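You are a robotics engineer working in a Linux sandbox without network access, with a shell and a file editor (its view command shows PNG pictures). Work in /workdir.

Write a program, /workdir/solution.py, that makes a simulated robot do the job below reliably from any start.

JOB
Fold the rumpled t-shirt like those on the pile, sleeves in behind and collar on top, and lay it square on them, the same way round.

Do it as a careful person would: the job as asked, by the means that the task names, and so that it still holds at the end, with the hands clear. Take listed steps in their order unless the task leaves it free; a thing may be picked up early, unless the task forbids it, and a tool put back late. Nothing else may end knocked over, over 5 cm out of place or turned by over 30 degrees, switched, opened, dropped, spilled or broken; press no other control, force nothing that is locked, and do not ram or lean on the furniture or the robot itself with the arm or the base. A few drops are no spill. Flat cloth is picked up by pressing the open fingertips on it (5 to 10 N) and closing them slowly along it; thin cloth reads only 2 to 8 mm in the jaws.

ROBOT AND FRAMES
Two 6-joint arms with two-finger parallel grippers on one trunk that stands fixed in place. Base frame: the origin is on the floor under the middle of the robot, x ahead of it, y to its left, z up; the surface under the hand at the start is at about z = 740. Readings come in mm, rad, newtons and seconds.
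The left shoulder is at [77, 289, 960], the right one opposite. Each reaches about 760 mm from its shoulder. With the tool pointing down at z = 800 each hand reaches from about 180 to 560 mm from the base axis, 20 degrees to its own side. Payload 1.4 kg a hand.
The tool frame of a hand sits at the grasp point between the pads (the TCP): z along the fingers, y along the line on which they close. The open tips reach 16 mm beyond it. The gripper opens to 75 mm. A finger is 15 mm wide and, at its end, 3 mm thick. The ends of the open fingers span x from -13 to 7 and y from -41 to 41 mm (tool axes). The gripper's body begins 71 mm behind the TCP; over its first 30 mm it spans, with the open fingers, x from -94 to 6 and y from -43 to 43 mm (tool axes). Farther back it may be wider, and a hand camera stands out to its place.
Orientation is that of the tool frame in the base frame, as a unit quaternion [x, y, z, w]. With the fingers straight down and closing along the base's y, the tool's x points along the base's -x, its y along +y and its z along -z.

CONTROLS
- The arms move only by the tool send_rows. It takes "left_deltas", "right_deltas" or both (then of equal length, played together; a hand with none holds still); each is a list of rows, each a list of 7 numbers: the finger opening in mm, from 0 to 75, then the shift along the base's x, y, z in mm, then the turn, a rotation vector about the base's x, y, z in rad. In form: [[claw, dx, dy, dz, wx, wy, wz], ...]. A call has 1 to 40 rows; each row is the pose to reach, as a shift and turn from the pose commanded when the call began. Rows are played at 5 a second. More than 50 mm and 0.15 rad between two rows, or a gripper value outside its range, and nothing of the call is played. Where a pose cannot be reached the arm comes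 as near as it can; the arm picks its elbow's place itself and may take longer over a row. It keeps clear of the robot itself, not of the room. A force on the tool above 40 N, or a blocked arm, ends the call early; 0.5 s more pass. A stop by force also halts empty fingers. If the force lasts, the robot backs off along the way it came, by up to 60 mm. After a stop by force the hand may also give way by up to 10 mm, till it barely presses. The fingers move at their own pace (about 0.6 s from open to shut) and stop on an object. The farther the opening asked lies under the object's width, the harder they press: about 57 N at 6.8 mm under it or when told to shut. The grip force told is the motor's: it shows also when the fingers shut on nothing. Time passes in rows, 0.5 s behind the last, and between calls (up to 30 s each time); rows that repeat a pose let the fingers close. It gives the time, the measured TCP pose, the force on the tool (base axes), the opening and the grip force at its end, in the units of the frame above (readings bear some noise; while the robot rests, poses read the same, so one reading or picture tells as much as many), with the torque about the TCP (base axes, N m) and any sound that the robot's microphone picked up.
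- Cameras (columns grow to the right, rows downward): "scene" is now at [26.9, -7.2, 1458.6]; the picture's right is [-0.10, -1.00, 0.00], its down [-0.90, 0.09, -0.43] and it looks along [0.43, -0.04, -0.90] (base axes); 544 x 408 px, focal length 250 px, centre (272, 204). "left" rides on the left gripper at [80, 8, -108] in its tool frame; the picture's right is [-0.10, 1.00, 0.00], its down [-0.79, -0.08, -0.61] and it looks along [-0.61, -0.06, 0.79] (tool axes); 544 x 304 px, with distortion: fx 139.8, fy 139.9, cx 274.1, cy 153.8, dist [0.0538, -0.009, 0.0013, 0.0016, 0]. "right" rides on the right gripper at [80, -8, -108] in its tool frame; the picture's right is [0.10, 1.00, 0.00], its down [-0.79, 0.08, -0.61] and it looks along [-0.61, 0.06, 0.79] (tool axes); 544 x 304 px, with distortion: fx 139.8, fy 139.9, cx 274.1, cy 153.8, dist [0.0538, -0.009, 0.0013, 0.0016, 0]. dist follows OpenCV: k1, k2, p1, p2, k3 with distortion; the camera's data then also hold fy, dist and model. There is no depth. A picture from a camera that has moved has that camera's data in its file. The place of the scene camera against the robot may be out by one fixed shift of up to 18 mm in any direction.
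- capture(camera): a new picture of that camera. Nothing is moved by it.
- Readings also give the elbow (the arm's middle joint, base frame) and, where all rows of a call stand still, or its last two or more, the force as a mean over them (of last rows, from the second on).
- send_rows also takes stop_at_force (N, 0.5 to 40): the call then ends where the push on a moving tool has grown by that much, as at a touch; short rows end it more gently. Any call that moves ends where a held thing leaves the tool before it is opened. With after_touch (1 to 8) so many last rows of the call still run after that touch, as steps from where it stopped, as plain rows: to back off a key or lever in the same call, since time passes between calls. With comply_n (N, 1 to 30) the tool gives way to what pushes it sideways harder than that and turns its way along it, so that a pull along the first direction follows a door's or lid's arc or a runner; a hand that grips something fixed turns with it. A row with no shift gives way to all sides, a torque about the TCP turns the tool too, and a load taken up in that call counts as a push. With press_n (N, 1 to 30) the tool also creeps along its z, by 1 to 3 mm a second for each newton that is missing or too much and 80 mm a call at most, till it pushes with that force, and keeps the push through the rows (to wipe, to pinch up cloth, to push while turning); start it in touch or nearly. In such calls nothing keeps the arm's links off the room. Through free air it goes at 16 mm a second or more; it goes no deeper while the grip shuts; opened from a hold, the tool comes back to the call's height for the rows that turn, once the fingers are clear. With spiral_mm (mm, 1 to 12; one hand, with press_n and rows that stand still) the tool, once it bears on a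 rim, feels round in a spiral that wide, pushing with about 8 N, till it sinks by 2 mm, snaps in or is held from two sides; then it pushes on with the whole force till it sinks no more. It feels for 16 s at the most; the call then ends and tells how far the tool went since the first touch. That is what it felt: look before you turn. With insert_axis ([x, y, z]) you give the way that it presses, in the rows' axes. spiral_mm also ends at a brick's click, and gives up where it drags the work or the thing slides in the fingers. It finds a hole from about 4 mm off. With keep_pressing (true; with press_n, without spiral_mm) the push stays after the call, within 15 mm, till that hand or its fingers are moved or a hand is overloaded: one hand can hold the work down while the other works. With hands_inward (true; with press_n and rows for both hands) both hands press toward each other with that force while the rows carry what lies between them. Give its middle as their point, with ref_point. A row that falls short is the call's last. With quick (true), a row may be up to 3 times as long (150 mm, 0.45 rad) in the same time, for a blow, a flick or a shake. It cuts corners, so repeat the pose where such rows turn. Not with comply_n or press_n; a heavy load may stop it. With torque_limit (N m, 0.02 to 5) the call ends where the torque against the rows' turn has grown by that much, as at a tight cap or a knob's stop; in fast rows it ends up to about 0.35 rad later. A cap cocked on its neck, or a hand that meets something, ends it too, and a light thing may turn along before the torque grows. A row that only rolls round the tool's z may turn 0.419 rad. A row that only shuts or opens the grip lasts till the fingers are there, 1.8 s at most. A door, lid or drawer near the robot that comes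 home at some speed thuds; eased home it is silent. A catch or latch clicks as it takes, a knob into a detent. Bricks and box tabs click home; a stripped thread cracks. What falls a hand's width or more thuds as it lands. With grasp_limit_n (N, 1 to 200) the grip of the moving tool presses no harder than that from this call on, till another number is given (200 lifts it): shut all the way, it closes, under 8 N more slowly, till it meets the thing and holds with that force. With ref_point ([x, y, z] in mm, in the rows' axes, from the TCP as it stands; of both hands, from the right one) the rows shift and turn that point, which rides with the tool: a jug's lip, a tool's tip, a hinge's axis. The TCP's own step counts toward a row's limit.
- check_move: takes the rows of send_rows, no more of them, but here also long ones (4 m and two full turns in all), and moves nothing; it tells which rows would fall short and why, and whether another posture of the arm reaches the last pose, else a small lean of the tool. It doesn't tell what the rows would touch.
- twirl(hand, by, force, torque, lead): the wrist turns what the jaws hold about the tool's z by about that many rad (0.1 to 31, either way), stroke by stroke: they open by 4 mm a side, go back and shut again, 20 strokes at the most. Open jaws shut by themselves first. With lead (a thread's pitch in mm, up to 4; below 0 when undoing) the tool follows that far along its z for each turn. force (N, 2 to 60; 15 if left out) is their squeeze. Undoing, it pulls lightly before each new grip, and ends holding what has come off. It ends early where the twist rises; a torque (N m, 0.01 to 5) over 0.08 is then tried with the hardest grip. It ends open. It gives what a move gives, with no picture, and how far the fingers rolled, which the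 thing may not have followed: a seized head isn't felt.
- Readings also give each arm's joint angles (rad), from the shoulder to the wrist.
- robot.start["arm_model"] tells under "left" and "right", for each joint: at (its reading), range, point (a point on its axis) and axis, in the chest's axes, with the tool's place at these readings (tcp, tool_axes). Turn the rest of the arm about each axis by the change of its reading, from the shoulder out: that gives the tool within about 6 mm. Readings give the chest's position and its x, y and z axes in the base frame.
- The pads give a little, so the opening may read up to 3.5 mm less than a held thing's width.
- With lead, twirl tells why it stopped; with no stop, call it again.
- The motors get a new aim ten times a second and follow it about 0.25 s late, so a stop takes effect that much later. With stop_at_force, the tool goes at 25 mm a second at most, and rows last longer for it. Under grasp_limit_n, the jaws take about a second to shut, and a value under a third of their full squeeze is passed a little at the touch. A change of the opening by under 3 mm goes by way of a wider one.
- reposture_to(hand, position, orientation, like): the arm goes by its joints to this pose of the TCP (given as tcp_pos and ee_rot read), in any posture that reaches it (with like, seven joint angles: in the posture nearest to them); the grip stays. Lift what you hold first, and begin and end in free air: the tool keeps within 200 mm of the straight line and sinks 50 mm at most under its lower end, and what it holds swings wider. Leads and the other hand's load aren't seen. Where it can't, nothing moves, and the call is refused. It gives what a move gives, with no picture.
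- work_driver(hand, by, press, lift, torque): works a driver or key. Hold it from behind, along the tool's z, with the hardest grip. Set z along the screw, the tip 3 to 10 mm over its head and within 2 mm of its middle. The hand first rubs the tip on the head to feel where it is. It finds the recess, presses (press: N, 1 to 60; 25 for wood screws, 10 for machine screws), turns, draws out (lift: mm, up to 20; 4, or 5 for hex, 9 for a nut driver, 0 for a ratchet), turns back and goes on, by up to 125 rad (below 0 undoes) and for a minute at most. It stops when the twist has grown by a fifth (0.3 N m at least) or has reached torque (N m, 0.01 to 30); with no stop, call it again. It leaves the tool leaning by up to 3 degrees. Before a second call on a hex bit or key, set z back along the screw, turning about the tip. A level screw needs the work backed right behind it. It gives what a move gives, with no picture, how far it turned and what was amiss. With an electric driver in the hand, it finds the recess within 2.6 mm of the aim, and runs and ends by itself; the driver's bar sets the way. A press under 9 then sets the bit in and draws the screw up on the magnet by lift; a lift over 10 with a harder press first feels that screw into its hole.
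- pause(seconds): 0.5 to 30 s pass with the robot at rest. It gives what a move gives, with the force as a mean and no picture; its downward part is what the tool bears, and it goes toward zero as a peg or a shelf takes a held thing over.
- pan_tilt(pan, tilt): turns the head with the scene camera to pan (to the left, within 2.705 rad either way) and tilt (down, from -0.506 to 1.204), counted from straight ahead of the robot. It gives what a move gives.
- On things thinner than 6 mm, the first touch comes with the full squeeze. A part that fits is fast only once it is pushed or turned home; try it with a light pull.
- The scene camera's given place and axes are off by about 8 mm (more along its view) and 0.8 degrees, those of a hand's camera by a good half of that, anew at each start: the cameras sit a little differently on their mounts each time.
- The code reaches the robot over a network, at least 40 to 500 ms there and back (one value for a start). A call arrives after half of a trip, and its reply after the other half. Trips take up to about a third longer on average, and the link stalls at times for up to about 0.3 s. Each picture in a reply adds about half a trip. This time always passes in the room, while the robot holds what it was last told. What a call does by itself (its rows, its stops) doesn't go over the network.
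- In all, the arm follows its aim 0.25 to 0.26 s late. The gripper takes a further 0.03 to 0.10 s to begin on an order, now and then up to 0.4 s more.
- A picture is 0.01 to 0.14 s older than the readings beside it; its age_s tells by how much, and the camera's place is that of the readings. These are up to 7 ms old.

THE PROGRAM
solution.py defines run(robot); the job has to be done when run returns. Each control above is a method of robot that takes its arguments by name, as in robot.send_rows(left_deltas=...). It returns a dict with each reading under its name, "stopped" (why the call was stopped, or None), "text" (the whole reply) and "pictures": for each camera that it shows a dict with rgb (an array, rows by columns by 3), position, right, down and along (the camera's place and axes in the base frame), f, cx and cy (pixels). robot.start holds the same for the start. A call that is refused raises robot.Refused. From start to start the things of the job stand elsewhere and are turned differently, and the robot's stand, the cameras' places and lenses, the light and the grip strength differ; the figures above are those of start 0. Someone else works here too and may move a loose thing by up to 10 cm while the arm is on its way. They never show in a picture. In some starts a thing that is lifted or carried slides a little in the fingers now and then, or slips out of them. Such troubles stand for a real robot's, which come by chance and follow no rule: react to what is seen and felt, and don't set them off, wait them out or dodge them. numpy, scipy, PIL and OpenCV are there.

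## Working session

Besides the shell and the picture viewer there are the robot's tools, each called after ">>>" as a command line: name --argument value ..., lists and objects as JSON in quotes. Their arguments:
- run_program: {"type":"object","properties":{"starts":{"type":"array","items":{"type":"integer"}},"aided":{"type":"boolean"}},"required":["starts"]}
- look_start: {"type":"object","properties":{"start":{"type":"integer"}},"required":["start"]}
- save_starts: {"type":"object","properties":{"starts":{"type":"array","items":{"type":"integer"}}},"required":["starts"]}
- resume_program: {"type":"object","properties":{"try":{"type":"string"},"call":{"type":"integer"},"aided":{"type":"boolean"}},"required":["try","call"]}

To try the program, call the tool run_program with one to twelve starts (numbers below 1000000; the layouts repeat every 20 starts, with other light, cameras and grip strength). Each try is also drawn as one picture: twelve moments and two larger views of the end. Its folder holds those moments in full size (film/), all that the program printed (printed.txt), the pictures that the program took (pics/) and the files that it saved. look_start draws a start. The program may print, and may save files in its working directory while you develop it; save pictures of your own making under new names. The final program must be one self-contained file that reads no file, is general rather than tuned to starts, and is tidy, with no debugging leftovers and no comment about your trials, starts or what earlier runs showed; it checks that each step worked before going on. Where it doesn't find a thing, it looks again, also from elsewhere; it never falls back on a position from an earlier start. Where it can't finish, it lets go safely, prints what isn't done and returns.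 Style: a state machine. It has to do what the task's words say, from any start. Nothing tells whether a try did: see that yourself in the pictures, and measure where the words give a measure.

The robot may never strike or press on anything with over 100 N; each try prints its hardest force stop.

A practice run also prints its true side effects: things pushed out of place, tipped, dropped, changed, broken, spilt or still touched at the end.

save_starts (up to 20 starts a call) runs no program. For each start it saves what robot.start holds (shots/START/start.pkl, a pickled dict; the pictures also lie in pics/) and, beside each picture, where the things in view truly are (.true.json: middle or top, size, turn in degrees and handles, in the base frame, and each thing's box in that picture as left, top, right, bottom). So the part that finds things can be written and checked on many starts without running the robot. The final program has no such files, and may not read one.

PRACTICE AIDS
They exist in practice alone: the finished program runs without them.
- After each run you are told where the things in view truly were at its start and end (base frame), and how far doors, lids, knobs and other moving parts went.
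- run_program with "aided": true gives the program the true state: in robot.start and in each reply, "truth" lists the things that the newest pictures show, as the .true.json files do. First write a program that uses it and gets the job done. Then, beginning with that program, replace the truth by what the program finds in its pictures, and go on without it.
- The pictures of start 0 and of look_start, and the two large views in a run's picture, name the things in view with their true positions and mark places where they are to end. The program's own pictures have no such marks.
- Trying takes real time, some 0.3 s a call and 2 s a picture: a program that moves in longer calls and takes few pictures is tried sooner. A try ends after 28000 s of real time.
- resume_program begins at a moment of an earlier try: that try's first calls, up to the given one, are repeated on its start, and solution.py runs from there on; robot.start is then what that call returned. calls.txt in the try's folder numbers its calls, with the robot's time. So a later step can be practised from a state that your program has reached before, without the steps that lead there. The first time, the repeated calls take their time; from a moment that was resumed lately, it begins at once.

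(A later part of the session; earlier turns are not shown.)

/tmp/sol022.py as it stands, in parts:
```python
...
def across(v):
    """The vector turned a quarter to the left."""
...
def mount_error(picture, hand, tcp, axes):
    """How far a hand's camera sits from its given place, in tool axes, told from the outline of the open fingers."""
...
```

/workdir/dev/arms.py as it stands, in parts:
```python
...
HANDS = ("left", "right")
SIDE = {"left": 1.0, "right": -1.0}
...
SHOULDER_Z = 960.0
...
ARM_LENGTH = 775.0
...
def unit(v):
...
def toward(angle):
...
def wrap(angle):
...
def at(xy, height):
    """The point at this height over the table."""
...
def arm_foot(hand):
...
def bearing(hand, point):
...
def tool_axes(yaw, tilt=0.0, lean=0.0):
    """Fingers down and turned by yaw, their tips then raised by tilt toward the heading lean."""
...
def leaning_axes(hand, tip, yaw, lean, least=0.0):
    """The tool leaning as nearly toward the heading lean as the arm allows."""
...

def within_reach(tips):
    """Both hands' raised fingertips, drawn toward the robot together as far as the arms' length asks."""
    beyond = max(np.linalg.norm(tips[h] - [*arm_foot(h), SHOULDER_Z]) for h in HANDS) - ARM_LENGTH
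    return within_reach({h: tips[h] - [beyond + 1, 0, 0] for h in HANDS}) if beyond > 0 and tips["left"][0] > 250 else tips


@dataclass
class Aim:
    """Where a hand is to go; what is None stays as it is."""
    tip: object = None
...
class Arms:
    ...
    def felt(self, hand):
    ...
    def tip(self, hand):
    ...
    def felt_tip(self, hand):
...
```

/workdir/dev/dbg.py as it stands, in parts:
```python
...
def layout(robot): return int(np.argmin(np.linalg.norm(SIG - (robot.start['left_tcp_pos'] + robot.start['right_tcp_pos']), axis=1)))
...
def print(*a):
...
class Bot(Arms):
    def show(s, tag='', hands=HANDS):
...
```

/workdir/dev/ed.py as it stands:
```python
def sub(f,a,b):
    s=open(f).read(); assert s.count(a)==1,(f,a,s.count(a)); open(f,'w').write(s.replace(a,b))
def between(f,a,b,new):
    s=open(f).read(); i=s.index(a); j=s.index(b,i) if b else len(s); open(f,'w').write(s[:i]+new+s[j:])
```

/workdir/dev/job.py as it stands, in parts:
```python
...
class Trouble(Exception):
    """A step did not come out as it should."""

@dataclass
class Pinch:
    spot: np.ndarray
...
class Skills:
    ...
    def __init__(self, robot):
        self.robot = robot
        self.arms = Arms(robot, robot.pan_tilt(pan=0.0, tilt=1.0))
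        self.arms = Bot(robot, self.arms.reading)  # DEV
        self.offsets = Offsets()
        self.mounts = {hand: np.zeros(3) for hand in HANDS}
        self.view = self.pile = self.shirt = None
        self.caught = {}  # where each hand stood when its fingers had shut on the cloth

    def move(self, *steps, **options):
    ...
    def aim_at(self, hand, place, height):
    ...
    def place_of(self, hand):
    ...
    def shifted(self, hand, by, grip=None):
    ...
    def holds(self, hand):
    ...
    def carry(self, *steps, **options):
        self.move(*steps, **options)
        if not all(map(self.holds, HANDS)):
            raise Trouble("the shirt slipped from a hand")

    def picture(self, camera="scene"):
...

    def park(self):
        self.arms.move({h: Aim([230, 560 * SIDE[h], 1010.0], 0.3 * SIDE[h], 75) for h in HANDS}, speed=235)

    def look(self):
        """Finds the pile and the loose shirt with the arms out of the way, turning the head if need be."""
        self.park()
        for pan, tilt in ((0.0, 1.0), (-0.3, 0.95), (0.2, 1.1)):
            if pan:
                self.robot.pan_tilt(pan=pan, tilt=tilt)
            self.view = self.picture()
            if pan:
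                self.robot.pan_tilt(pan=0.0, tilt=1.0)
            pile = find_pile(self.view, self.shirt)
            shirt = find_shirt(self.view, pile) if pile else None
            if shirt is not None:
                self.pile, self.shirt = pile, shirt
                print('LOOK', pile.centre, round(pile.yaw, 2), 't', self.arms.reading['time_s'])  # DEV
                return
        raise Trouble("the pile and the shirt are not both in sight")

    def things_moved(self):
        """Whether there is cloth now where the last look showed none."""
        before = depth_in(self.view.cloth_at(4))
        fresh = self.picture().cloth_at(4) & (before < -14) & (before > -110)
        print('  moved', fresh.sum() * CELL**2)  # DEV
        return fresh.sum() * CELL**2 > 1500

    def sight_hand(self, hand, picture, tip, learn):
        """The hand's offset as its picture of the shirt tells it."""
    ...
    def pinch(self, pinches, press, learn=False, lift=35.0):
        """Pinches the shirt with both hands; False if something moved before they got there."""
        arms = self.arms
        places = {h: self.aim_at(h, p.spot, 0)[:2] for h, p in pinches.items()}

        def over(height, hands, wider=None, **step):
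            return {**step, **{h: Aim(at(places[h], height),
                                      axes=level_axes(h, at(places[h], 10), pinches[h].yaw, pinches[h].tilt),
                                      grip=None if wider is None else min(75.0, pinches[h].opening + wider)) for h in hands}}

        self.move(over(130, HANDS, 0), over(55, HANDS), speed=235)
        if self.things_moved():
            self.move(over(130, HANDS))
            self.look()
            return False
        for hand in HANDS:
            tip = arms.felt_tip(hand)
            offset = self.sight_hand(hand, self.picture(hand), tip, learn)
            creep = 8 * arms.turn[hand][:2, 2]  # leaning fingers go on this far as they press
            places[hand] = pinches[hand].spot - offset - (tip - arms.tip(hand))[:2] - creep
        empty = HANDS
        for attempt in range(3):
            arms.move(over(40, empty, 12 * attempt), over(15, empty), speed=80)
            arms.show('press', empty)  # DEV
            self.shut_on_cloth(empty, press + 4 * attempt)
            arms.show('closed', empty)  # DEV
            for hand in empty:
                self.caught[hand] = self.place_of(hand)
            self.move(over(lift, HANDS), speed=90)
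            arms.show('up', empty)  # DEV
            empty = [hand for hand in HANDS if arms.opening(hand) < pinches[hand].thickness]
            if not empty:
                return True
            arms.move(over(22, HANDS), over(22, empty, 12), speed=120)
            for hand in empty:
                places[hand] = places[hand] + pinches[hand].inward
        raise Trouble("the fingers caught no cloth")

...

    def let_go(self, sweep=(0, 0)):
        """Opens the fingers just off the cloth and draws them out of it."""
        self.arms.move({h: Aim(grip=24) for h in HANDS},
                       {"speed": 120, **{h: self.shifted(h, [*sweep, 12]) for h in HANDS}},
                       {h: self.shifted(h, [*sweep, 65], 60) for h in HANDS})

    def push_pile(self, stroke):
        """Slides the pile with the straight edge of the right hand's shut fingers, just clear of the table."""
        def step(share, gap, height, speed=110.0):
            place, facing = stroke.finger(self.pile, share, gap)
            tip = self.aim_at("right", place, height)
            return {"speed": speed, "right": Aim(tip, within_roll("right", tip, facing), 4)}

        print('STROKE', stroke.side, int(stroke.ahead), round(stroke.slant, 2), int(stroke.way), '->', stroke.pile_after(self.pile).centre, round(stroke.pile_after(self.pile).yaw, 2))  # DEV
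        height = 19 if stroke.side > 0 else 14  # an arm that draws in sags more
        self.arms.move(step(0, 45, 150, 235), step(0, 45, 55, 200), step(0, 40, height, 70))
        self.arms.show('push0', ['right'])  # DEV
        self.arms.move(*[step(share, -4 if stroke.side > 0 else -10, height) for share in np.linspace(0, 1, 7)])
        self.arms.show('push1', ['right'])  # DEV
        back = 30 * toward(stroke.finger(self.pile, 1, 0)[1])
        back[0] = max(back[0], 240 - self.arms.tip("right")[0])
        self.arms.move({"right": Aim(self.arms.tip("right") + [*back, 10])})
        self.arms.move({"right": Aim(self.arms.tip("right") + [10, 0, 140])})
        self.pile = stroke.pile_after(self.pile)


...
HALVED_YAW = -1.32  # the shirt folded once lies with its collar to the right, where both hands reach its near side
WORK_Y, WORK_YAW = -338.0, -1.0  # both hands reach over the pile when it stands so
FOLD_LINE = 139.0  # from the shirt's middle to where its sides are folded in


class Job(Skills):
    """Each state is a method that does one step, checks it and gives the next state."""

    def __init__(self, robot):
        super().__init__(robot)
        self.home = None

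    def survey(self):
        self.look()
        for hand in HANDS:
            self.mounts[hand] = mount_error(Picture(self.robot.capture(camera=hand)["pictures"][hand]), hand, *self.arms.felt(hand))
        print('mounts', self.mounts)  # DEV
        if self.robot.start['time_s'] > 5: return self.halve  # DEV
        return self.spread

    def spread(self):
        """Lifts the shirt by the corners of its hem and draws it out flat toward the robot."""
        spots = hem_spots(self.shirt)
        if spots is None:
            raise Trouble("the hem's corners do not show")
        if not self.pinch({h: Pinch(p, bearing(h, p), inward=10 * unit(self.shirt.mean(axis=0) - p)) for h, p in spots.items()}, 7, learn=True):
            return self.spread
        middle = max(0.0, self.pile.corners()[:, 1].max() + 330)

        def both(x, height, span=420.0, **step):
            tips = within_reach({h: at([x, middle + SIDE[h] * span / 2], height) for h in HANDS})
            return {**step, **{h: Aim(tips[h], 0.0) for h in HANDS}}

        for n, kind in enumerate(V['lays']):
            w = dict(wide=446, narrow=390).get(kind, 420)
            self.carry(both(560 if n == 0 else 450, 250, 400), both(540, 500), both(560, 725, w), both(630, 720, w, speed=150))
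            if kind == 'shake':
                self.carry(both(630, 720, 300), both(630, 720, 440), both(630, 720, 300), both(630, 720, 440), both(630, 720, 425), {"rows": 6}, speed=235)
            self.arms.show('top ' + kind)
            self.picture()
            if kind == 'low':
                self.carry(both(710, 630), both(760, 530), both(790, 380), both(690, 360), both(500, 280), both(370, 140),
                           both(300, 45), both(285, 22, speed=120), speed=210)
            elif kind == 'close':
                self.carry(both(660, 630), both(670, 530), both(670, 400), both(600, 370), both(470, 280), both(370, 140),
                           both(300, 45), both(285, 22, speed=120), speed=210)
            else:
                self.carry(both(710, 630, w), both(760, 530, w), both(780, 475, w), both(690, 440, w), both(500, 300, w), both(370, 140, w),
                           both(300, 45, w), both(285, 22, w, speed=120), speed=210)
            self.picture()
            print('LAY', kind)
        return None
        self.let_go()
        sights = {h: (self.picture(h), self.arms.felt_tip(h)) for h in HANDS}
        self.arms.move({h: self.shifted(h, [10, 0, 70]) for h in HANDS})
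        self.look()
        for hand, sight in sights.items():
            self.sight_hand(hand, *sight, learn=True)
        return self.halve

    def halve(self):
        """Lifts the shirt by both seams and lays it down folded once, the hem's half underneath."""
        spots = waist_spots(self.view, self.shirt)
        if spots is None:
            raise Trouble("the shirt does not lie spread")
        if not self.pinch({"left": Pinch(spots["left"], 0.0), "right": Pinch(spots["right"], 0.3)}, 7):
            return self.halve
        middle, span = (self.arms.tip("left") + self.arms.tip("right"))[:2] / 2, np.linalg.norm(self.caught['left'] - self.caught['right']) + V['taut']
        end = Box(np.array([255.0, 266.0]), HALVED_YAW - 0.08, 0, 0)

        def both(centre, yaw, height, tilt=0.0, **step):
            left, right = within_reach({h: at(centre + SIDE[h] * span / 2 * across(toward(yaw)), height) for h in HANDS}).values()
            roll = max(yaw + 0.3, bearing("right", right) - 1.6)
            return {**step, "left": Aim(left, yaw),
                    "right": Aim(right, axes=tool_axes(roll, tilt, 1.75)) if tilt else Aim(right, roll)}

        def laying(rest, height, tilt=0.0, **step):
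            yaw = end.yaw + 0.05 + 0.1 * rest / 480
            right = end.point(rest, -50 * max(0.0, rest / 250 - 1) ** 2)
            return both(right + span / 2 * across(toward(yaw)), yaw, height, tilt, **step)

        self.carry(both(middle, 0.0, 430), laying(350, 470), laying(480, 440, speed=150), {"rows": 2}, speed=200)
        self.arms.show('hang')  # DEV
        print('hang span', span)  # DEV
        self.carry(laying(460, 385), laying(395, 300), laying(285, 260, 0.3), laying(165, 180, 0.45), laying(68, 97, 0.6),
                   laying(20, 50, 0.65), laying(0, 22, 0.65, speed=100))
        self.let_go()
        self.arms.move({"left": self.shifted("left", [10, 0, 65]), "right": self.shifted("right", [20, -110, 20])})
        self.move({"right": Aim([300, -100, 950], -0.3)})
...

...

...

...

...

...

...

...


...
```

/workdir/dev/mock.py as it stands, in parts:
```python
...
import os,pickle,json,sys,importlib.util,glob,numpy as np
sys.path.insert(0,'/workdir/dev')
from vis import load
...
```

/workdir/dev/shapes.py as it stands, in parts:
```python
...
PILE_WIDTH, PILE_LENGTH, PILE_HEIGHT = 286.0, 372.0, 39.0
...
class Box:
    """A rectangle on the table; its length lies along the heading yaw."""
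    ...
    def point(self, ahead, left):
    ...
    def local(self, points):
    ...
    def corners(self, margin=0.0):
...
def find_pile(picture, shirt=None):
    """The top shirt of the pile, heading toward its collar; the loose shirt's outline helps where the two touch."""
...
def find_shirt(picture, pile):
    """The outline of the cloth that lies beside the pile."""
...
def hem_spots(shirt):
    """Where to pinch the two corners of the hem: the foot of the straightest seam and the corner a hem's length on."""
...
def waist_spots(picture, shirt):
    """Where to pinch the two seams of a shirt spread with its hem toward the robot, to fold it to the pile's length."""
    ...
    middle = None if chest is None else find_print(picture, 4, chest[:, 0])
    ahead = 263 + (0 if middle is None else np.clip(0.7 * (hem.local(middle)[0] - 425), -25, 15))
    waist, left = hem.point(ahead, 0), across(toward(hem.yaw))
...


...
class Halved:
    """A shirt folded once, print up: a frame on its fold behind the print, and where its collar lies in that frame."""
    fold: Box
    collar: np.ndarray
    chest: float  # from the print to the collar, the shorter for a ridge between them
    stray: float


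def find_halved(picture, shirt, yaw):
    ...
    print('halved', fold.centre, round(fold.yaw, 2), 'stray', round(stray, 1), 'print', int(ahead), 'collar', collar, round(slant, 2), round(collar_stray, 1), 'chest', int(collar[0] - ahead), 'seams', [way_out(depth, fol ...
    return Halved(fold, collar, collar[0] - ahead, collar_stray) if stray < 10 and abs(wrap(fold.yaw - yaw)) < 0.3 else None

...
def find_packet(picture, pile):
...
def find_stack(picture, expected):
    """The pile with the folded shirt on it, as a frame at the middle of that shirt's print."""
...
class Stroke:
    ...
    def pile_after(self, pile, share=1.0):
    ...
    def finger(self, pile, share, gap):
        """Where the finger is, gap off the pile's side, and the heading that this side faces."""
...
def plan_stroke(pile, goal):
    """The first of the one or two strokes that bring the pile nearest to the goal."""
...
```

View /workdir/view/lays.png

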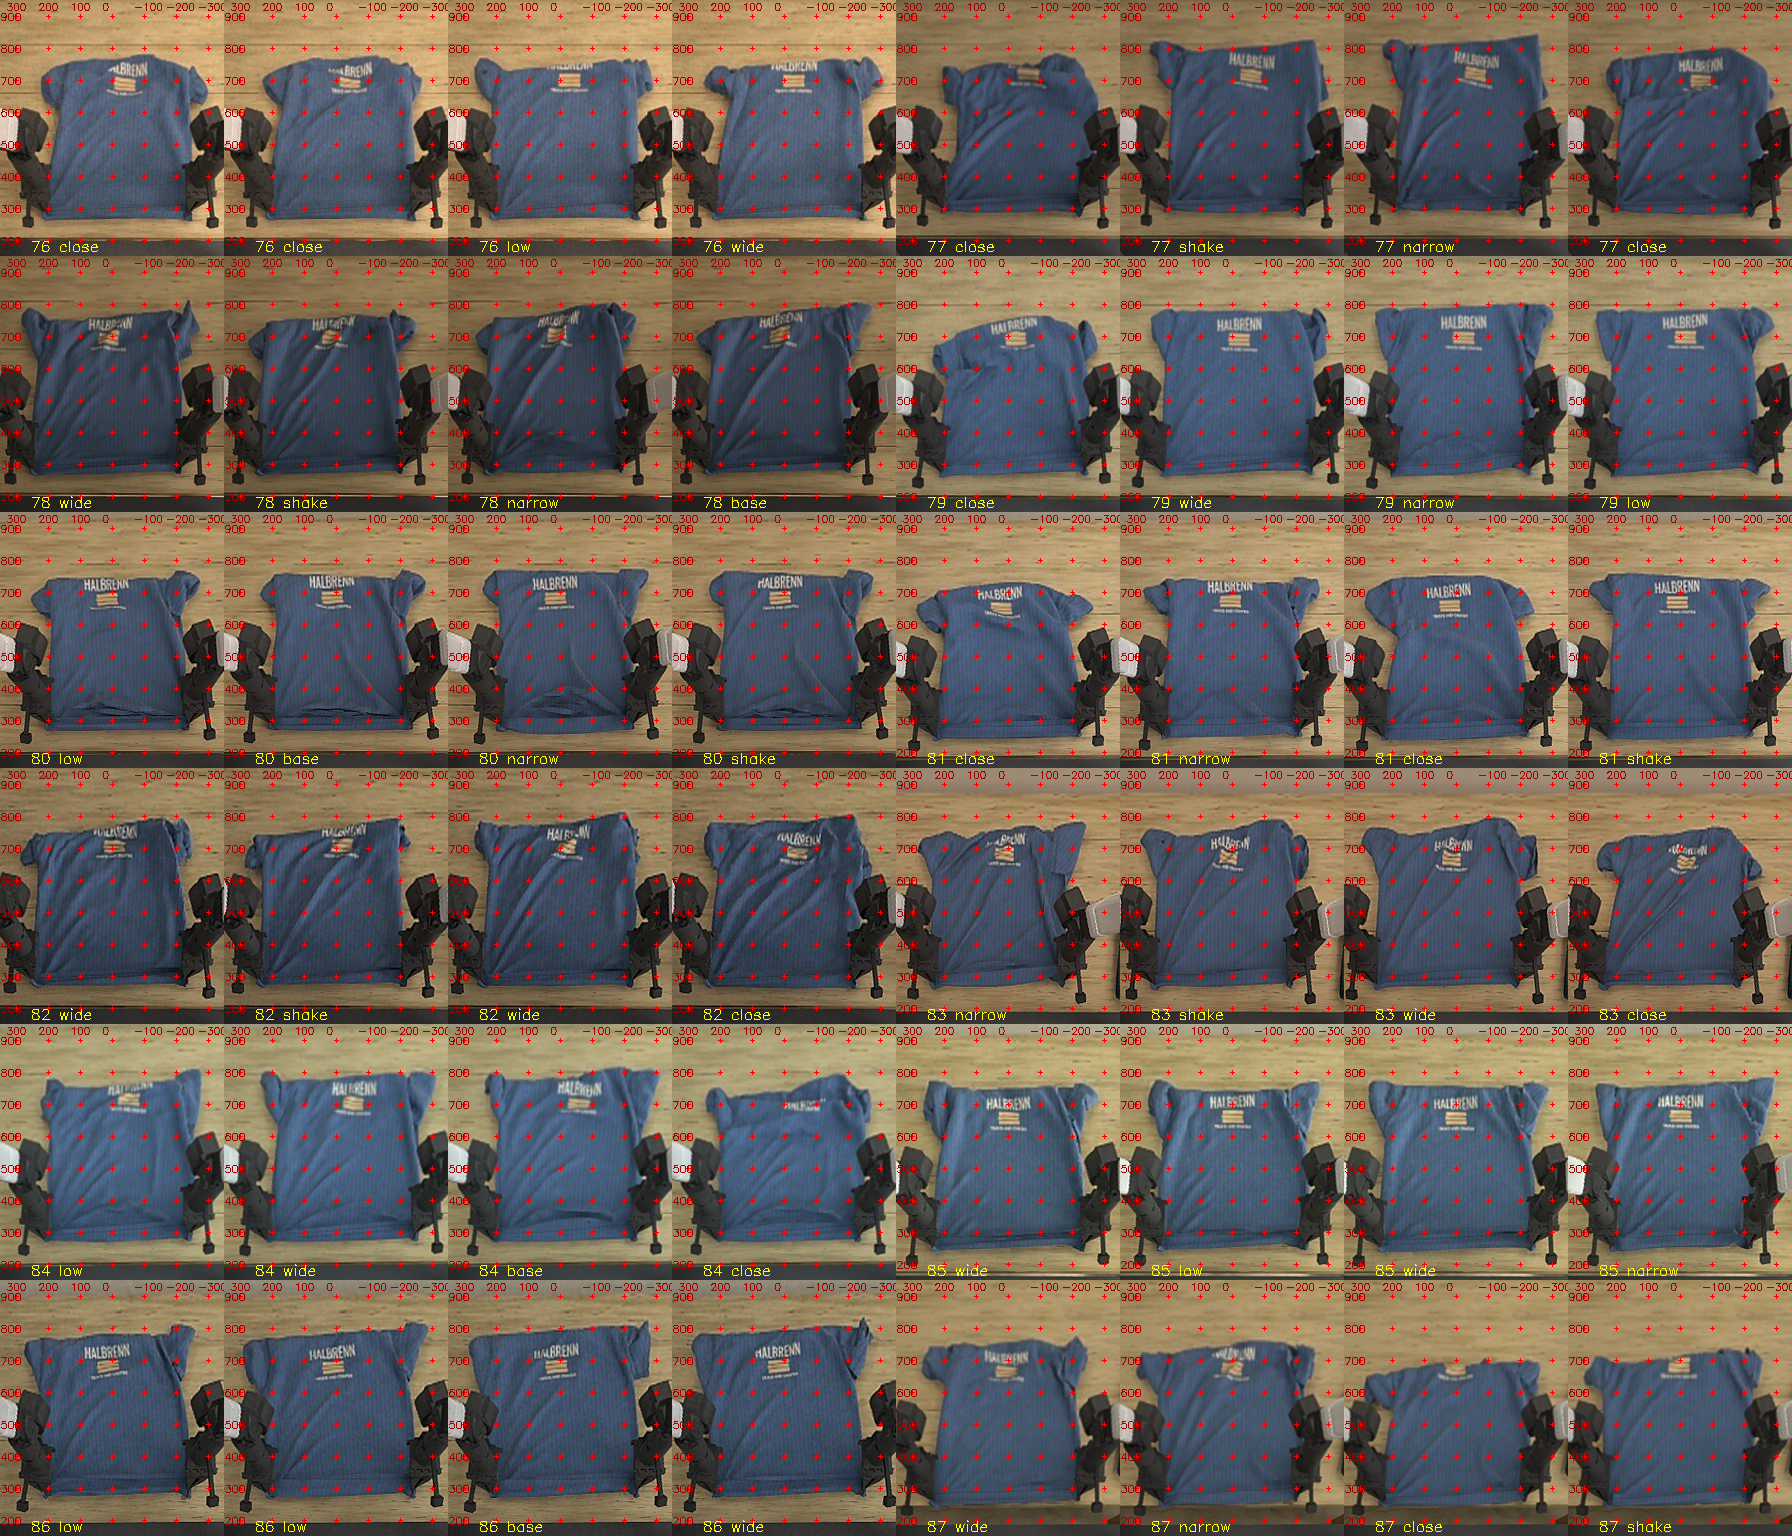

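```bash
cd /workdir && grep -h -A2 -E "^top wide l" runs/031_*/log.txt | cut -c1-110 | grep -v '^--' | paste - - - | sed -E 's/ +/ /g; s/top wide//g' | cut -c1-200; grep -h -E "FAIL|NOTE" runs/031_*/log.txt | cut -c1-300; echo;  grep -h -A2 -E "^top base l" runs/031_*/log.txt | cut -c1-110 | grep -v '^--' | paste - - - | sed -E 's/ +/ /g; s/top base//g' | cut -c1-200
```

```text
 l [ 630 223 1460] err [ -8 -2 -22] F [-3 -1 -1] open 2.9 55.8	 r [ 630 -223 1460] err [ -4 5 -19] F [-3 1 -3] open 3.3 59.7	 truth [[646, 217, 1418], [646, -218, 1424], [714, -237, 886], [643, 209, 8
 l [ 630 223 1460] err [ -9 2 -28] F [-1 -1 0] open 3.1 48.9	 r [ 630 -223 1460] err [ 4 1 -18] F [-7 1 -4] open 2.9 56.1	 truth [[634, 223, 1426], [643, -224, 1442], [696, -220, 897], [637, 247, 876]
 l [ 630 223 1460] err [ -4 2 -26] F [ 0 -2 1] open 3.2 12.3	 r [ 630 -223 1460] err [ 7 0 -20] F [-4 0 -2] open 2.9 55.8	 truth [[634, 227, 1443], [666, -228, 1428], [745, -244, 888], [615, 214, 892]
 l [ 630 223 1460] err [ -2 -2 -31] F [-3 -1 -3] open 2.5 41.1	 r [ 630 -223 1460] err [ 6 3 -26] F [-5 0 -7] open 3.9 38.3	 truth [[650, 215, 1400], [634, -217, 1441], [674, -242, 896], [676, 227, 86
 l [ 630 223 1460] err [ -4 1 -24] F [-6 -1 -4] open 2.8 41.3	 r [ 630 -223 1460] err [ 4 1 -19] F [-6 1 -5] open 3.6 37.8	 truth [[651, 219, 1403], [637, -219, 1444], [696, -231, 896], [656, 224, 859
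 l [ 630 239 1460] err [ 0 -2 -24] F [-5 -2 -5] open 3.4 46.1	 r [ 630 -206 1460] err [ 12 6 -26] F [-6 0 -6] open 3.8 52.1	 truth [[651, 242, 1435], [629, -202, 1452], [674, -222, 935], [660, 240, 89
 l [ 630 223 1460] err [ -3 0 -32] F [-5 -1 -6] open 1.8 43.5	 r [ 630 -223 1460] err [ 10 0 -23] F [-5 1 -5] open 3.0 50.4	 truth [[654, 216, 1435], [635, -225, 1452], [722, -243, 914], [693, 247, 89
 l [ 630 223 1460] err [ -2 -1 -26] F [-3 -2 -1] open 2.9 53.8	 r [ 630 -223 1460] err [ 9 3 -22] F [-5 0 -5] open 3.2 60.2	 truth [[642, 223, 1442], [648, -226, 1437], [724, -210, 898], [614, 233, 90
 l [ 630 223 1460] err [ -4 0 -20] F [ 0 -2 2] open 2.6 53.1	 r [ 630 -223 1460] err [ 6 1 -17] F [-6 0 -4] open 3.2 59.6	 truth [[642, 227, 1450], [647, -228, 1442], [720, -211, 904], [648, 227, 914]
 l [ 630 223 1460] err [ 2 0 -28] F [-1 -2 0] open 2.7 37.2	 r [ 630 -223 1460] err [ 10 6 -23] F [-6 1 -6] open 3.1 57.3	 truth [[654, 221, 1448], [655, -220, 1439], [712, -222, 897], [657, 209, 935]
 l [ 630 230 1460] err [-12 1 -39] F [ 0 -1 1] open 3.7 38.3	 r [ 630 -215 1460] err [ 0 5 -26] F [0 2 0] open 3.4 44.8	 truth [[618, 230, 1430], [646, -207, 1429], [708, -214, 890], [585, 262, 894]] 
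  NOTE the move was refused: the controller broke the call off; the robot may have moved
  NOTE the move was refused: the controller broke the call off; the robot may have moved

 l [ 630 210 1460] err [ -7 5 -33] F [0 0 0] open 3.0 48.3	 r [ 630 -210 1460] err [ 7 -1 -23] F [-5 0 -4] open 2.7 55.6	 truth [[636, 214, 1422], [646, -216, 1438], [695, -223, 890], [613, 213, 871]]
 l [ 630 210 1460] err [ 4 0 -14] F [-6 0 -4] open 2.9 41.4	 r [ 630 -210 1460] err [ 5 2 -11] F [-5 0 -5] open 2.7 39.5	 truth [[639, 218, 1443], [671, -202, 1430], [726, -184, 879], [623, 168, 913]]
 l [ 630 210 1460] err [ -3 5 -30] F [0 0 1] open 1.8 43.4	 r [ 630 -210 1460] err [ 10 -3 -25] F [-5 0 -4] open 3.0 49.9	 truth [[653, 206, 1437], [635, -218, 1450], [725, -254, 912], [693, 245, 888]
 l [ 630 210 1460] err [ 4 1 -28] F [-6 0 -5] open 2.7 37.6	 r [ 630 -210 1460] err [ 11 2 -22] F [-6 0 -5] open 3.1 57.2	 truth [[650, 215, 1437], [656, -213, 1439], [703, -233, 901], [657, 204, 933]
```

```bash
cd /workdir && grep -B4 -A10 -E "NOTE the move was refused" runs/031_*/log.txt | cut -c1-160; for d in $(grep -l "was refused" runs/031_*/log.txt); do cut -c1-150 $(dirname $d)/calls.txt | head -20; done
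```

```text
runs/031_start77/log.txt-  CAMLOW left 747 [694.1  66.3 755. ]
runs/031_start77/log.txt-press l [694  66 755] err [0 0 1] F [0 0 1] open 60.1 0.1
runs/031_start77/log.txt-press r [ 576 -277  755] err [-1 -2  2] F [0 0 2] open 59.9 0.1
runs/031_start77/log.txt-  CAMLOW left 747 [694.1  66.3 755. ]
runs/031_start77/log.txt:  NOTE the move was refused: the controller broke the call off; the robot may have moved
runs/031_start77/log.txt-stop l [717  55 756] err [0 0 0] F [0 0 2] open 2.4 59.4
runs/031_start77/log.txt-stop r [ 580 -276  742] err [0 0 0] F [0 0 3] open 3.4 60.1
runs/031_start77/log.txt-  CAMLOW left 730 [717.4  55.3 756.5]
runs/031_start77/log.txt-closed l [717  55 756] err [0 0 0] F [0 0 3] open 2.4 60.3
runs/031_start77/log.txt-closed r [ 580 -276  742] err [0 0 0] F [0 0 3] open 3.4 60.1
runs/031_start77/log.txt-  CAMLOW left 749 [694.1  66.3 775. ]
runs/031_start77/log.txt-up l [694  66 775] err [ 1 -2 -2] F [ 8 -3 -1] open 2.4 59.6
runs/031_start77/log.txt-up r [ 576 -277  775] err [ 0  0 -6] F [ 2  0 -1] open 3.4 60.2
runs/031_start77/log.txt-top close l [ 630  210 1460] err [  4  -2 -14] F [-6  0 -4] open 2.4 59.7
runs/031_start77/log.txt-top close r [ 630 -210 1460] err [  6   1 -12] F [-3  0  0] open 3.4 59.7
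--
runs/031_start80/log.txt-  CAMLOW left 754 [676.8  74.5 755. ]
runs/031_start80/log.txt-press l [676  74 755] err [-2  2  2] F [0 0 2] open 60.0 0.1
runs/031_start80/log.txt-press r [ 637 -289  755] err [-2  2  1] F [ 0 -1  2] open 60.0 0.0
runs/031_start80/log.txt-  CAMLOW left 754 [676.8  74.5 755. ]
runs/031_start80/log.txt:  NOTE the move was refused: the controller broke the call off; the robot may have moved
runs/031_start80/log.txt-stop l [700  61 749] err [0 0 0] F [ 1 -1  1] open 7.8 0.1
runs/031_start80/log.txt-stop r [ 644 -282  751] err [0 0 0] F [-2  0  3] open 7.8 0.2
runs/031_start80/log.txt-  CAMLOW left 728 [700.8  61.2 749.5]
runs/031_start80/log.txt-closed l [700  61 749] err [0 0 0] F [ 1 -1  1] open 2.9 42.1
runs/031_start80/log.txt-closed r [ 644 -282  750] err [0 0 0] F [-2  1  2] open 2.7 39.9
runs/031_start80/log.txt-  CAMLOW left 744 [676.8  74.5 775. ]
runs/031_start80/log.txt-up l [676  74 775] err [ 0 -1 -2] F [-5  1  1] open 2.9 42.3
runs/031_start80/log.txt-up r [ 637 -289  775] err [ 0  1 -5] F [0 0 0] open 2.7 39.8
runs/031_start80/log.txt-top low l [ 630  210 1460] err [  7   0 -21] F [-6 -1 -6] open 2.9 41.7
runs/031_start80/log.txt-top low r [ 630 -210 1460] err [  6   3 -18] F [-5  0 -5] open 2.7 40.2
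1 1.2 s pan_tilt
2 3.9 s send_rows
3 4.0 s capture
4 4.5 s capture
5 5.0 s capture
6 9.6 s send_rows
7 9.8 s capture
8 10.1 s capture
9 10.4 s capture
10 12.0 s send_rows
11 30.4 s pause
12 31.3 s send_rows
13 32.4 s send_rows
14 38.1 s send_rows
15 38.2 s capture
16 44.9 s send_rows
17 45.1 s capture
18 50.9 s send_rows
19 54.8 s send_rows
20 54.9 s capture
1 1.4 s pan_tilt
2 4.5 s send_rows
3 5.0 s capture
4 5.8 s capture
5 6.7 s capture
6 11.5 s send_rows
7 12.0 s capture
8 12.8 s capture
9 13.4 s capture
10 15.5 s send_rows
11 36.7 s pause
12 38.1 s send_rows
13 39.9 s send_rows
14 45.9 s send_rows
15 46.3 s capture
16 54.4 s send_rows
17 54.8 s capture
18 61.2 s send_rows
19 61.7 s capture
20 69.6 s send_rows
```

```bash
cd /workdir && cp dev/job030.py dev/job.py && cat > /tmp/ed1.py <<'E'
import sys;sys.path.insert(0,'/workdir/dev')
from ed import *
f='/workdir/dev/job.py'
between(f,'    def look(self):','    def things_moved','''    def find(self, what, finder):
        """What the finder makes of a view with the arms out of the way; the head is turned if need be."""
        self.park()
        for pan, tilt in ((0.0, 1.0), (-0.3, 0.95), (0.2, 1.1)):
            if pan:
                self.robot.pan_tilt(pan=pan, tilt=tilt)
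            self.view = self.picture()
            if pan:
                self.robot.pan_tilt(pan=0.0, tilt=1.0)
            found = finder(self.view)
            if found is not None:
                return found
        raise Trouble(f"{what} is not in sight")

    def look(self):
        def pile_and_shirt(view):
            pile = find_pile(view, self.shirt)
            shirt = find_shirt(view, pile) if pile else None
            return None if shirt is None else (pile, shirt)

        self.pile, self.shirt = self.find("the pile or the shirt beside it", pile_and_shirt)
        print('LOOK', self.pile.centre, round(self.pile.yaw, 2), 't', self.arms.reading['time_s'])  # DEV

''')
between(f,'    def let_go(self','    def push_pile','''    def draw_out(self, hands, span):
        """Lifts the cloth clear of the table and lays it out toward the robot, beside the pile."""
        middle = max(0.0, self.pile.corners()[:, 1].max() + 330)

        def step(x, height, span=span, **more):
            tips = within_reach({h: at([x, middle + SIDE[h] * span / 2], height) for h in hands})
            return {**more, **{h: Aim(tips[h], 0.0) for h in hands}}

        self.carry(step(560, 250, min(span, 400)), step(540, 500, min(span, 420)), step(560, 725), step(630, 720, speed=150))
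        self.arms.show('top')  # DEV
        self.carry(step(710, 630), step(760, 530), step(780, 475), step(690, 440), step(500, 300), step(370, 140),
                   step(300, 45), step(285, 22, speed=120), speed=210)

    def let_go(self, hands=HANDS, sweep=None):
        """Opens the fingers just off the cloth and draws them out of it, each hand sideways by its sweep."""
        sweep = sweep or dict.fromkeys(hands, (0, 0))
        self.arms.move({h: Aim(grip=24) for h in hands},
                       {"speed": 110, **{h: self.shifted(h, [*sweep[h], 13]) for h in hands}},
                       {h: self.shifted(h, [*sweep[h], 65], 60) for h in hands})

''')
sub(f,'''        if not all(map(self.holds, HANDS)):
''','''        if not all(self.holds(hand) for hand in HANDS if hand in steps[0]):
''')
sub(f,'''        self.arms.move(step(0, 45, 150, 235), step(0, 45, 55, 200), step(0, 40, height, 70))
        self.arms.show('push0', ['right'])  # DEV
        self.arms.move(*[step(share, -4 if stroke.side > 0 else -10, height) for share in np.linspace(0, 1, 7)])
        self.arms.show('push1', ['right'])  # DEV
        back = 30 * toward(stroke.finger(self.pile, 1, 0)[1])
        back[0] = max(back[0], 240 - self.arms.tip("right")[0])
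        self.arms.move({"right": Aim(self.arms.tip("right") + [*back, 10])})
        self.arms.move({"right": Aim(self.arms.tip("right") + [10, 0, 140])})
        self.pile = stroke.pile_after(self.pile)
''','''        if self.arms.move(step(0, 45, 150, 235), step(0, 45, 55, 200), step(0, 40, height, 70)):
            self.arms.show('push0', ['right'])  # DEV
            self.arms.move(*[step(share, -4 if stroke.side > 0 else -10, height) for share in np.linspace(0, 1, 7)])
            self.arms.show('push1', ['right'])  # DEV
            back = 30 * toward(stroke.finger(self.pile, 1, 0)[1])
            back[0] = max(back[0], 240 - self.arms.tip("right")[0])
            self.arms.move({"right": Aim(self.arms.tip("right") + [*back, 10])})
            self.pile = stroke.pile_after(self.pile)
        self.arms.move({"right": Aim(self.arms.tip("right") + [10, 0, 140])})
''')
between(f,'class Job(Skills):',None,'''class Job(Skills):
    """Each state is a method that does one step, checks it and gives the next state."""

    def __init__(self, robot):
        super().__init__(robot)
        self.home = None  # where the pile belongs, while it stands elsewhere
        self.halved = None
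        self.laid = False
        self.setbacks = 0

    def survey(self):
        self.look()
        for hand in HANDS:
            self.mounts[hand] += mount_error(self.picture(hand), hand, *self.arms.felt(hand))
        print('mounts', self.mounts)  # DEV
        return self.spread

    def spread(self):
        """Lifts the shirt by the corners of its hem and draws it out flat toward the robot."""
        spots = hem_spots(self.shirt)
        if spots is None:
            raise Trouble("the hem's corners do not show")
        self.pinch({h: Pinch(p, bearing(h, p), inward=10 * unit(self.shirt.mean(axis=0) - p)) for h, p in spots.items()},
                   press=7, learn=True)
        self.draw_out(HANDS, V['wide'])
        self.let_go()
        sights = {h: (self.picture(h), self.arms.felt_tip(h)) for h in HANDS}
        self.arms.move({h: self.shifted(h, [10, 0, 70]) for h in HANDS})
        self.look()
        for hand, sight in sights.items():
            self.sight_hand(hand, *sight, learn=True)
        return self.halve

    def halve(self):
        """Lifts the shirt by both seams and lays it down folded once, the hem's half underneath."""
        spots = waist_spots(self.view, self.shirt)
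        if spots is None:
            raise Trouble("the shirt does not lie spread")
        caught = self.pinch({"left": Pinch(spots["left"], 0.0), "right": Pinch(spots["right"], 0.3)}, press=7)
        middle = (self.arms.tip("left") + self.arms.tip("right"))[:2] / 2
        span = np.linalg.norm(caught["left"] - caught["right"]) + 20
        end = Box(np.array([255.0, 266.0]), HALVED_YAW - 0.08, 0, 0)

        def both(centre, yaw, height, tilt=0.0, **step):
            tips = {h: at(centre + SIDE[h] * span / 2 * across(toward(yaw)), height) for h in HANDS}
            left, right = within_reach(tips).values()
            roll = max(yaw + 0.3, bearing("right", right) - 1.6)
            return {**step, "left": Aim(left, yaw),
                    "right": Aim(right, axes=tool_axes(roll, tilt, 1.75)) if tilt else Aim(right, roll)}

        def laying(rest, height, tilt=0.0, **step):
            yaw = end.yaw + 0.05 + 0.1 * rest / 480
            right = end.point(rest, -50 * max(0.0, rest / 250 - 1) ** 2)
            return both(right + span / 2 * across(toward(yaw)), yaw, height, tilt, **step)

        self.carry(both(middle, 0.0, 430), laying(350, 470), laying(480, 440, speed=150), {"rows": 2}, speed=200)
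        self.arms.show('hang')  # DEV
        print('hang span', span)  # DEV
        self.carry(laying(460, 385), laying(395, 300), laying(285, 260, 0.3), laying(165, 180, 0.45), laying(68, 97, 0.6),
                   laying(20, 50, 0.65), laying(0, 22, 0.65, speed=100))
        self.let_go()
        self.arms.move({"left": self.shifted("left", [10, 0, 65]), "right": self.shifted("right", [20, -110, 20])})
        self.move({"right": Aim([300, -100, 950], -0.3)})
        self.look()
        return self.fetch_pile

    def fetch_pile(self):
        """Slides and turns the pile to where both hands reach over it."""
        for _ in range(6):
            self.halved = find_halved(self.view, self.shirt, HALVED_YAW)
            if self.halved is None:
                raise Trouble("the shirt does not lie folded once")
            self.home = self.home or self.pile
            goal = replace(self.home, centre=np.array([np.clip(self.home.centre[0] + 30, 490, 540), WORK_Y]), yaw=WORK_YAW)
            if np.all(np.abs([*(self.pile.centre - goal.centre), wrap(self.pile.yaw - goal.yaw)]) < [45, 36, 0.17]):
                return self.take_up
            self.push_pile(plan_stroke(self.pile, goal))
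            self.look()
        raise Trouble("the pile does not come within reach")

    def take_up(self):
        """Lifts both layers by the line where the near side folds in, at the fold and at the shoulder."""
        fold, away = self.halved.fold, across(toward(HALVED_YAW))
        ahead = 280 - np.clip(1.5 * (self.halved.print_ahead - 155), 0, 25)  # the hem's layer must reach this far
        aside = 0.65 * np.clip(self.halved.collar[1], 0, 22) - 9
        self.pinch({"left": Pinch(fold.point(26, 9 - FOLD_LINE), fold.yaw, opening=66, tilt=0.55),
                    "right": Pinch(fold.point(ahead, aside - FOLD_LINE), fold.yaw, opening=75, tilt=0.08,
                                   thickness=3.9, inward=-14 * toward(fold.yaw))}, press=11, lift=70)
        self.carry(*[{h: Aim(at(self.arms.tip(h)[:2] + out * away, height)) for h in HANDS}
                     for out, height in ((60, 250), (100, 480))])
        pile = find_pile(self.picture())
        print('REFIND', pile and (pile.centre - self.pile.centre, round(pile.yaw - self.pile.yaw, 2)))  # DEV
        if pile and np.linalg.norm(pile.centre - self.pile.centre) > 25:
            self.pile = pile
        return self.lay_on_pile

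    def lay_on_pile(self):
        """Trails the far side out over the pile and comes back over it, so that both sides end up behind.

        The hands let go only once the camera shows the shirt square on the pile; else they lift it and lay it anew.
        """
        span, yaw = self.span() + 8, self.pile.yaw
        shift = np.array([-113 - 0.35 * self.halved.print_ahead, 16.0])
        beyond, early = np.full(2, 4.0), False

        def both(out, height, skew=0.0, **step):
            low = height < 100
            places = {"left": self.pile.point(shift[0], out - FOLD_LINE + skew - 3),
                      "right": self.pile.point(shift[0] + span, out - FOLD_LINE - skew + 12)}
            tips = {h: self.aim_at(h, places[h], PILE_HEIGHT + height - 3 * (h == "right")) for h in HANDS}
            left, right = within_reach(tips).values()
            return {**step, "left": Aim(left, axes=leaning_axes("left", left, yaw, yaw + 0.15, 0.8)) if low else Aim(left, yaw),
                    "right": Aim(right, axes=leaning_axes("right", right, yaw, yaw + 1.4, 1.05 if low else 0.6))}

        self.carry(both(60, 510), {"rows": 2}, speed=170)
        for leeway in (0, 0, 4, 6, math.inf):
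            self.arms.show('hang')  # DEV
            high = 232 + np.clip(2.2 * beyond.mean() - shift[1], -70, 70)
            skew = np.clip(beyond[0] - beyond[1], -30, 30)
            down = [both(60, 450), both(170, 350, skew / 2)] if early else [both(110, 440), both(260, 100 + high, skew / 2)]
            self.carry(*down, both(365, high, skew), speed=200)
            self.carry(both(232, 232), both(10 + shift[1], 40, speed=170), both(shift[1], 26, speed=100), speed=200)
            self.arms.show('laid')  # DEV
            packet = find_packet(self.picture(), self.pile)
            if packet is None:
                raise Trouble("the shirt does not show on the pile")
            print('PACKET', packet, 'with', shift, beyond, early)  # DEV
            ahead, far = 0.0 if packet.shift is None else packet.shift[0] - 13, packet.far - 1
            if max(np.abs(far).max() - 13, packet.beyond.max() - 15, abs(ahead) - 8) < leeway:
                break
            if far.mean() > 10 and not early:
                early, far = True, far - 18  # a side that touches down early is drawn less far out
            beyond -= 0.7 * np.clip(far, -35, 35)
            shift += [-np.clip(ahead, -35, 35), 0.7 * np.clip(packet.beyond[3] - 5, 0, 20)]
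            shift[1] = min(shift[1], 36)
            self.carry(both(60, 200), both(100, 400), both(60, 510), {"rows": 2})
        out = -across(toward(yaw))
        self.let_go(sweep={h: out * np.clip((self.arms.tip(h)[0] - 278) / -out[0], 0, 40) for h in HANDS})
        self.laid = True
        self.picture('left'); self.picture('right')  # DEV
        self.arms.move({h: self.shifted(h, [20, 10, 70]) for h in HANDS}, {"left": Aim([330, 0, 980], -0.5)})
        return self.inspect

    def inspect(self):
        packet = self.find("the pile", lambda view: find_packet(view, self.pile))
        print('FINAL', packet)  # DEV
        if packet.shift is None or np.abs(packet.shift).max() > 35 or packet.beyond.max() > 25:
            print("Not done: the shirt lies on the pile, but not neatly.")
        return self.return_pile

    def return_pile(self):
        """Slides the pile back to where it stood."""
        stack = find_stack(self.view, self.pile)
        middle, twist = stack.local(self.pile.centre), self.pile.yaw - stack.yaw
        for _ in range(6):
            if np.linalg.norm(self.pile.centre - self.home.centre) < 35 and abs(wrap(self.pile.yaw - self.home.yaw)) < 0.3:
                self.home = None
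                return None if self.laid else self.take_stock
            self.push_pile(plan_stroke(self.pile, self.home))
            if self.laid:
                stack = self.find("the pile", lambda view: find_stack(view, self.pile))
                self.pile = replace(self.pile, centre=stack.point(*middle), yaw=stack.yaw + twist)
            else:
                self.look()
            print('STACK', self.pile.centre, round(self.pile.yaw, 2), int(stack.length), int(stack.width), 'home', self.home.centre, round(self.home.yaw, 2))  # DEV
        raise Trouble("the pile does not go back to its place")

    def put_down(self):
        """After a setback: frees the empty hands, lays out what the others still hold, and lets go."""
        holding = [hand for hand in HANDS if self.holds(hand)]
        empty = [hand for hand in HANDS if hand not in holding]
        if empty:
            self.arms.move({h: Aim(grip=60) for h in empty},
                           {h: Aim(np.maximum(self.arms.tip(h), at([260, -600], 200))) for h in empty})
            self.park(empty)
        if holding:
            if self.setbacks <= MAX_SETBACKS + 1:
                self.draw_out(holding, 0.0 if empty else self.span())
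            self.let_go(holding)
        return self.inspect if self.laid else self.take_stock

    def take_stock(self):
        """Goes on from the way the shirt lies now."""
        self.look()
        if self.setbacks <= MAX_SETBACKS and find_halved(self.view, self.shirt, HALVED_YAW):
            return self.fetch_pile
        if self.home:
            return self.return_pile
        if self.setbacks > MAX_SETBACKS:
            return self.give_up
        return self.halve if waist_spots(self.view, self.shirt) else self.spread

    def give_up(self):
        self.arms.move({h: Aim(grip=75) for h in HANDS})
        self.park()
        if not self.laid:
            print("Not done: the shirt is not folded and laid on the pile.")
        if self.home:
            print("Not done: the pile is not back in its place.")


def run(robot):
    variant(robot)  # DEV
    job = Job(robot)
    state = job.survey
    while state:
        try:
            state = state()
        except (Trouble, robot.Refused) as trouble:
            print('FAIL', state.__name__, trouble)  # DEV
            print(f"{state.__name__}: {trouble}")
            job.setbacks += 1
            state = job.put_down if job.setbacks <= MAX_SETBACKS + 2 else job.give_up
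''')
sub(f,'''FOLD_LINE = 139.0  # from the shirt's middle to where its sides are folded in
''','''FOLD_LINE = 139.0  # from the shirt's middle to where its sides are folded in
MAX_SETBACKS = 4
''')
sub(f,'''    def park(self):
        self.arms.move({h: Aim([230, 560 * SIDE[h], 1010.0], 0.3 * SIDE[h], 75) for h in HANDS}, speed=235)''','''    def park(self, hands=HANDS):
        self.arms.move({h: Aim([230, 560 * SIDE[h], 1010.0], 0.3 * SIDE[h], 75) for h in hands}, speed=235)''')
sub(f,'''        self.caught = {}  # where each hand stood when its fingers had shut on the cloth
''','')
sub(f,'''"""Pinches the shirt with both hands; False if something moved before they got there."""''','''"""Pinches the shirt with both hands; gives where each stood when its fingers had shut."""''')
sub(f,'''            self.move(over(130, HANDS))
            self.look()
            return False
''','''            raise Trouble("something was moved while the hands were on their way")
''')
sub(f,'''        empty = HANDS
        for attempt''','''        empty, caught = HANDS, {}
        for attempt''')
sub(f,'''            for hand in empty:
                self.caught[hand] = self.place_of(hand)
''','''            caught.update({hand: self.place_of(hand) for hand in empty})
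''')
sub(f,'''            if not empty:
                return True
''','''            if not empty:
                return caught
''')
sub(f,'''        raise Trouble("the fingers caught no cloth")''','''        self.let_go()
        raise Trouble("the fingers caught too little cloth")''')
f='/workdir/dev/shapes.py'
sub(f,"ahead = 263 +","ahead = 270 +")
sub(f,'''    chest: float  # from the print to the collar, the shorter for a ridge between them
    stray: float
''','''    print_ahead: float
''')
sub(f,'''and where its collar lies in that frame."""''','''with the collar and the print in that frame."""''')
sub(f,"return Halved(fold, collar, collar[0] - ahead, collar_stray) if","return Halved(fold, collar, ahead) if")
f='/workdir/dev/arms.py'
between(f,'def within_reach','@dataclass\nclass Aim','''def within_reach(tips):
    """The hands' raised fingertips, drawn toward the robot together as far as the arms' length asks."""
    beyond = max(np.linalg.norm(tip - [*arm_foot(hand), SHOULDER_Z]) for hand, tip in tips.items()) - ARM_LENGTH
    if beyond <= 0 or next(iter(tips.values()))[0] <= 250:
        return tips
    return within_reach({hand: tip - [beyond + 1, 0, 0] for hand, tip in tips.items()})


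''')
E
python3 /tmp/ed1.py; cat > dev/e.py <<'E'
V = {}
def variant(robot):
    rng = np.random.default_rng(int(np.asarray(robot.start['pictures']['scene']['rgb']).sum()))
    V.update(wide=[446, 466][layout(robot) % 2])
    print('VAR', layout(robot), V)
E
cat dev/mock.py; sh dev/mk.sh 16 17; tail -30 /tmp/mock.txt | cut -c1-200
```

```text
# replays the scene pictures of an earlier run by state, to check reach, jumps and gaps
import os,pickle,json,sys,importlib.util,glob,numpy as np
sys.path.insert(0,'/workdir/dev')
from vis import load
from scipy.spatial.transform import Rotation as R
class Robot:
    class Refused(Exception): pass
    def __init__(s,k):
        s.start=pickle.load(open(f'/workdir/shots/{k}/start.pkl','rb'));s.t=0;s.now=dict(s.start);s.S=sorted(glob.glob(f'/workdir/runs/017_start{k}/pics/*scene.png'));s.n={}
    def send_rows(s,**k):
        for h in('left','right'):
            if h+'_deltas' in k:
                a=np.array([[0]*7]+k[h+'_deltas']);d=np.linalg.norm(np.diff(a[:,1:4],axis=0),axis=1).max();n=len(a)-1
                if d>(150 if k.get('quick') else 50): print('TOO FAST',d)
                s.now[h+'_tcp_pos']=list(s.now[h+'_tcp_pos']+a[-1,1:4]);s.now[h+'_ee_rot']=list((R.from_rotvec(a[-1,4:])*R.from_quat(s.now[h+'_ee_rot'])).as_quat());s.now[h+'_opening']=max(5,a[-1,0])
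        s.t+=n*0.2+0.5
        return {**s.now,'time_s':round(s.t,1)}
    def capture(s,camera):
        if camera!='scene': return s.now
        f=sys._getframe()
        while f.f_back.f_code.co_name!='run': f=f.f_back
        st=f.f_code.co_name;i=s.n[st]=s.n.get(st,-1)+1
        L=dict(survey=[1],spread=[1,4],halve=[4,6],fetch_pile=[8],take_up=[8],brush_sleeve=[8],lay_on_pile=[-2],inspect=[-2],return_pile=[-1,1]).get(st,[-2])
        return {**s.now,'pictures':{'scene':load(s.S[L[min(i,len(L)-1)]])}}
    def __getattr__(s,n): return lambda **k:s.now
for k in sys.argv[1:]:
    sp=importlib.util.spec_from_file_location('s','/workdir/solution.py');m=importlib.util.module_from_spec(sp);sys.modules['s']=m;sp.loader.exec_module(m)
    look=m.Skills.look
    def look2(s):
        p=s.pile;look(s)
        if sys._getframe(1).f_code.co_name=='fetch_pile':
            s.pile=p
    m.Skills.look=look2;lay=m.Job.lay_on_pile
    def lay_on_pile(s):
        if os.environ.get('P'): x,y,a=eval(os.environ['P']);s.pile=m.Box(np.array([x,y],float),a,372,286)
        return lay(s)
    m.Job.lay_on_pile=lay_on_pile
    r=Robot(int(k));m.run(r);print('TIME',r.t)
  CAMLOW left 762 [668.7  85.8 755. ]
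  CAMLOW left 772 [668.7  85.8 775. ]
  GAP 16 [3 1 9] [667.9 358.7 827. ] [255. 266. 827.]
  CAMLOW left 775 [ 333.7 -330.7  805. ]
  CAMLOW left 776 [ 343.7 -325.7  805. ]
  CAMLOW left 777 [ 351.6 -321.9  805. ]
  CAMLOW left 776 [ 351.8 -322.2  805. ]
  CAMLOW left 776 [ 352.  -322.5  805. ]
  CAMLOW left 776 [ 316.9 -341.8  870. ]
TIME 156.89999999999998
  CAMLOW left 747 [691.8  65.9 755. ]
  CAMLOW left 757 [691.8  65.9 775. ]
  GAP 16 [3 1 9] [674.8 360.2 827. ] [255. 266. 827.]
  CAMLOW left 764 [ 356.5 -336.8  805. ]
  CAMLOW left 737 [ 370.5 -359.1  805. ]
  CAMLOW left 768 [ 265.4 -370.9 1289. ]
  CAMLOW left 689 [ 382.7 -382.2  805. ]
  CAMLOW left 689 [ 347.4 -401.   870. ]
TIME 174.99999999999997
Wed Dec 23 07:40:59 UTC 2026
PACKET Packet(far=array([-0.6, 11.3]), beyond=array([-31.9,  13.2,  -6.5,  17.9]), creases=5.211328029632568, shift=array([-13.2,  -3.8])) with [-108.7   34.1] [  6.2 -10.5] False
hang l [ 328 -347 1289] err [0 0 0] F [0 0 0] open 5 0.0
hang r [ 463 -576 1286] err [0 0 0] F [-1  0  0] open 5 0.1
  CAMLOW left 737 [ 370.5 -359.1  805. ]
laid l [ 370 -359  805] err [0 0 0] F [0 0 0] open 5 0.0
laid r [ 504 -588  802] err [0 0 0] F [-1  0  0] open 5 0.1
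  pic
PACKET Packet(far=array([-0.6, 11.3]), beyond=array([-31.9,  13.2,  -6.5,  17.9]), creases=5.211328029632568, shift=array([-13.2,  -3.8])) with [-82.5  36. ] [  7.3 -17.7] False
  CAMLOW left 768 [ 265.4 -370.9 1289. ]
hang l [ 265 -370 1289] err [0 0 0] F [0 0 0] open 5 0.0
hang r [ 399 -600 1286] err [0 0 0] F [-1  0  0] open 5 0.1
  CAMLOW left 689 [ 382.7 -382.2  805. ]
laid l [ 382 -382  805] err [0 0 0] F [0 0 0] open 5 0.0
laid r [ 517 -611  802] err [0 0 0] F [-1  0  0] open 5 0.1
  pic
PACKET Packet(far=array([-0.6, 11.3]), beyond=array([-31.9,  13.2,  -6.5,  17.9]), creases=5.211328029632568, shift=array([-13.2,  -3.8])) with [-56.3  36. ] [  8.4 -24.9] False
  CAMLOW left 689 [ 347.4 -401.   870. ]
  pic
FINAL Packet(far=array([-0.6, 11.3]), beyond=array([-31.9,  13.2,  -6.5,  17.9]), creases=5.211328029632568, shift=array([-13.2,  -3.8]))
STROKE 1 -138 0.09 159 -> [ 423.4 -518. ] -0.02
push0 r [ 596 -174  759] err [0 0 0] F [-1  0  0] open 5 0.1
push1 r [ 295 -376  759] err [0 0 0] F [-1  0  0] open 5 0.1
  pic
STACK [ 491.3 -356.2] -0.01 266 152 home [ 423.7 -518.3] -0.02
STROKE 1 57 -0.37 175 -> [ 425.  -518.7] -0.02
push0 r [ 559 -173  759] err [0 0 0] F [-1  0  0] open 5 0.1
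push1 r [ 493 -381  759] err [0 0 0] F [-1  0  0] open 5 0.1
  pic
STACK [ 424.  -495.2] -0.02 319 244 home [ 423.7 -518.3] -0.02
TIME 174.99999999999997
```

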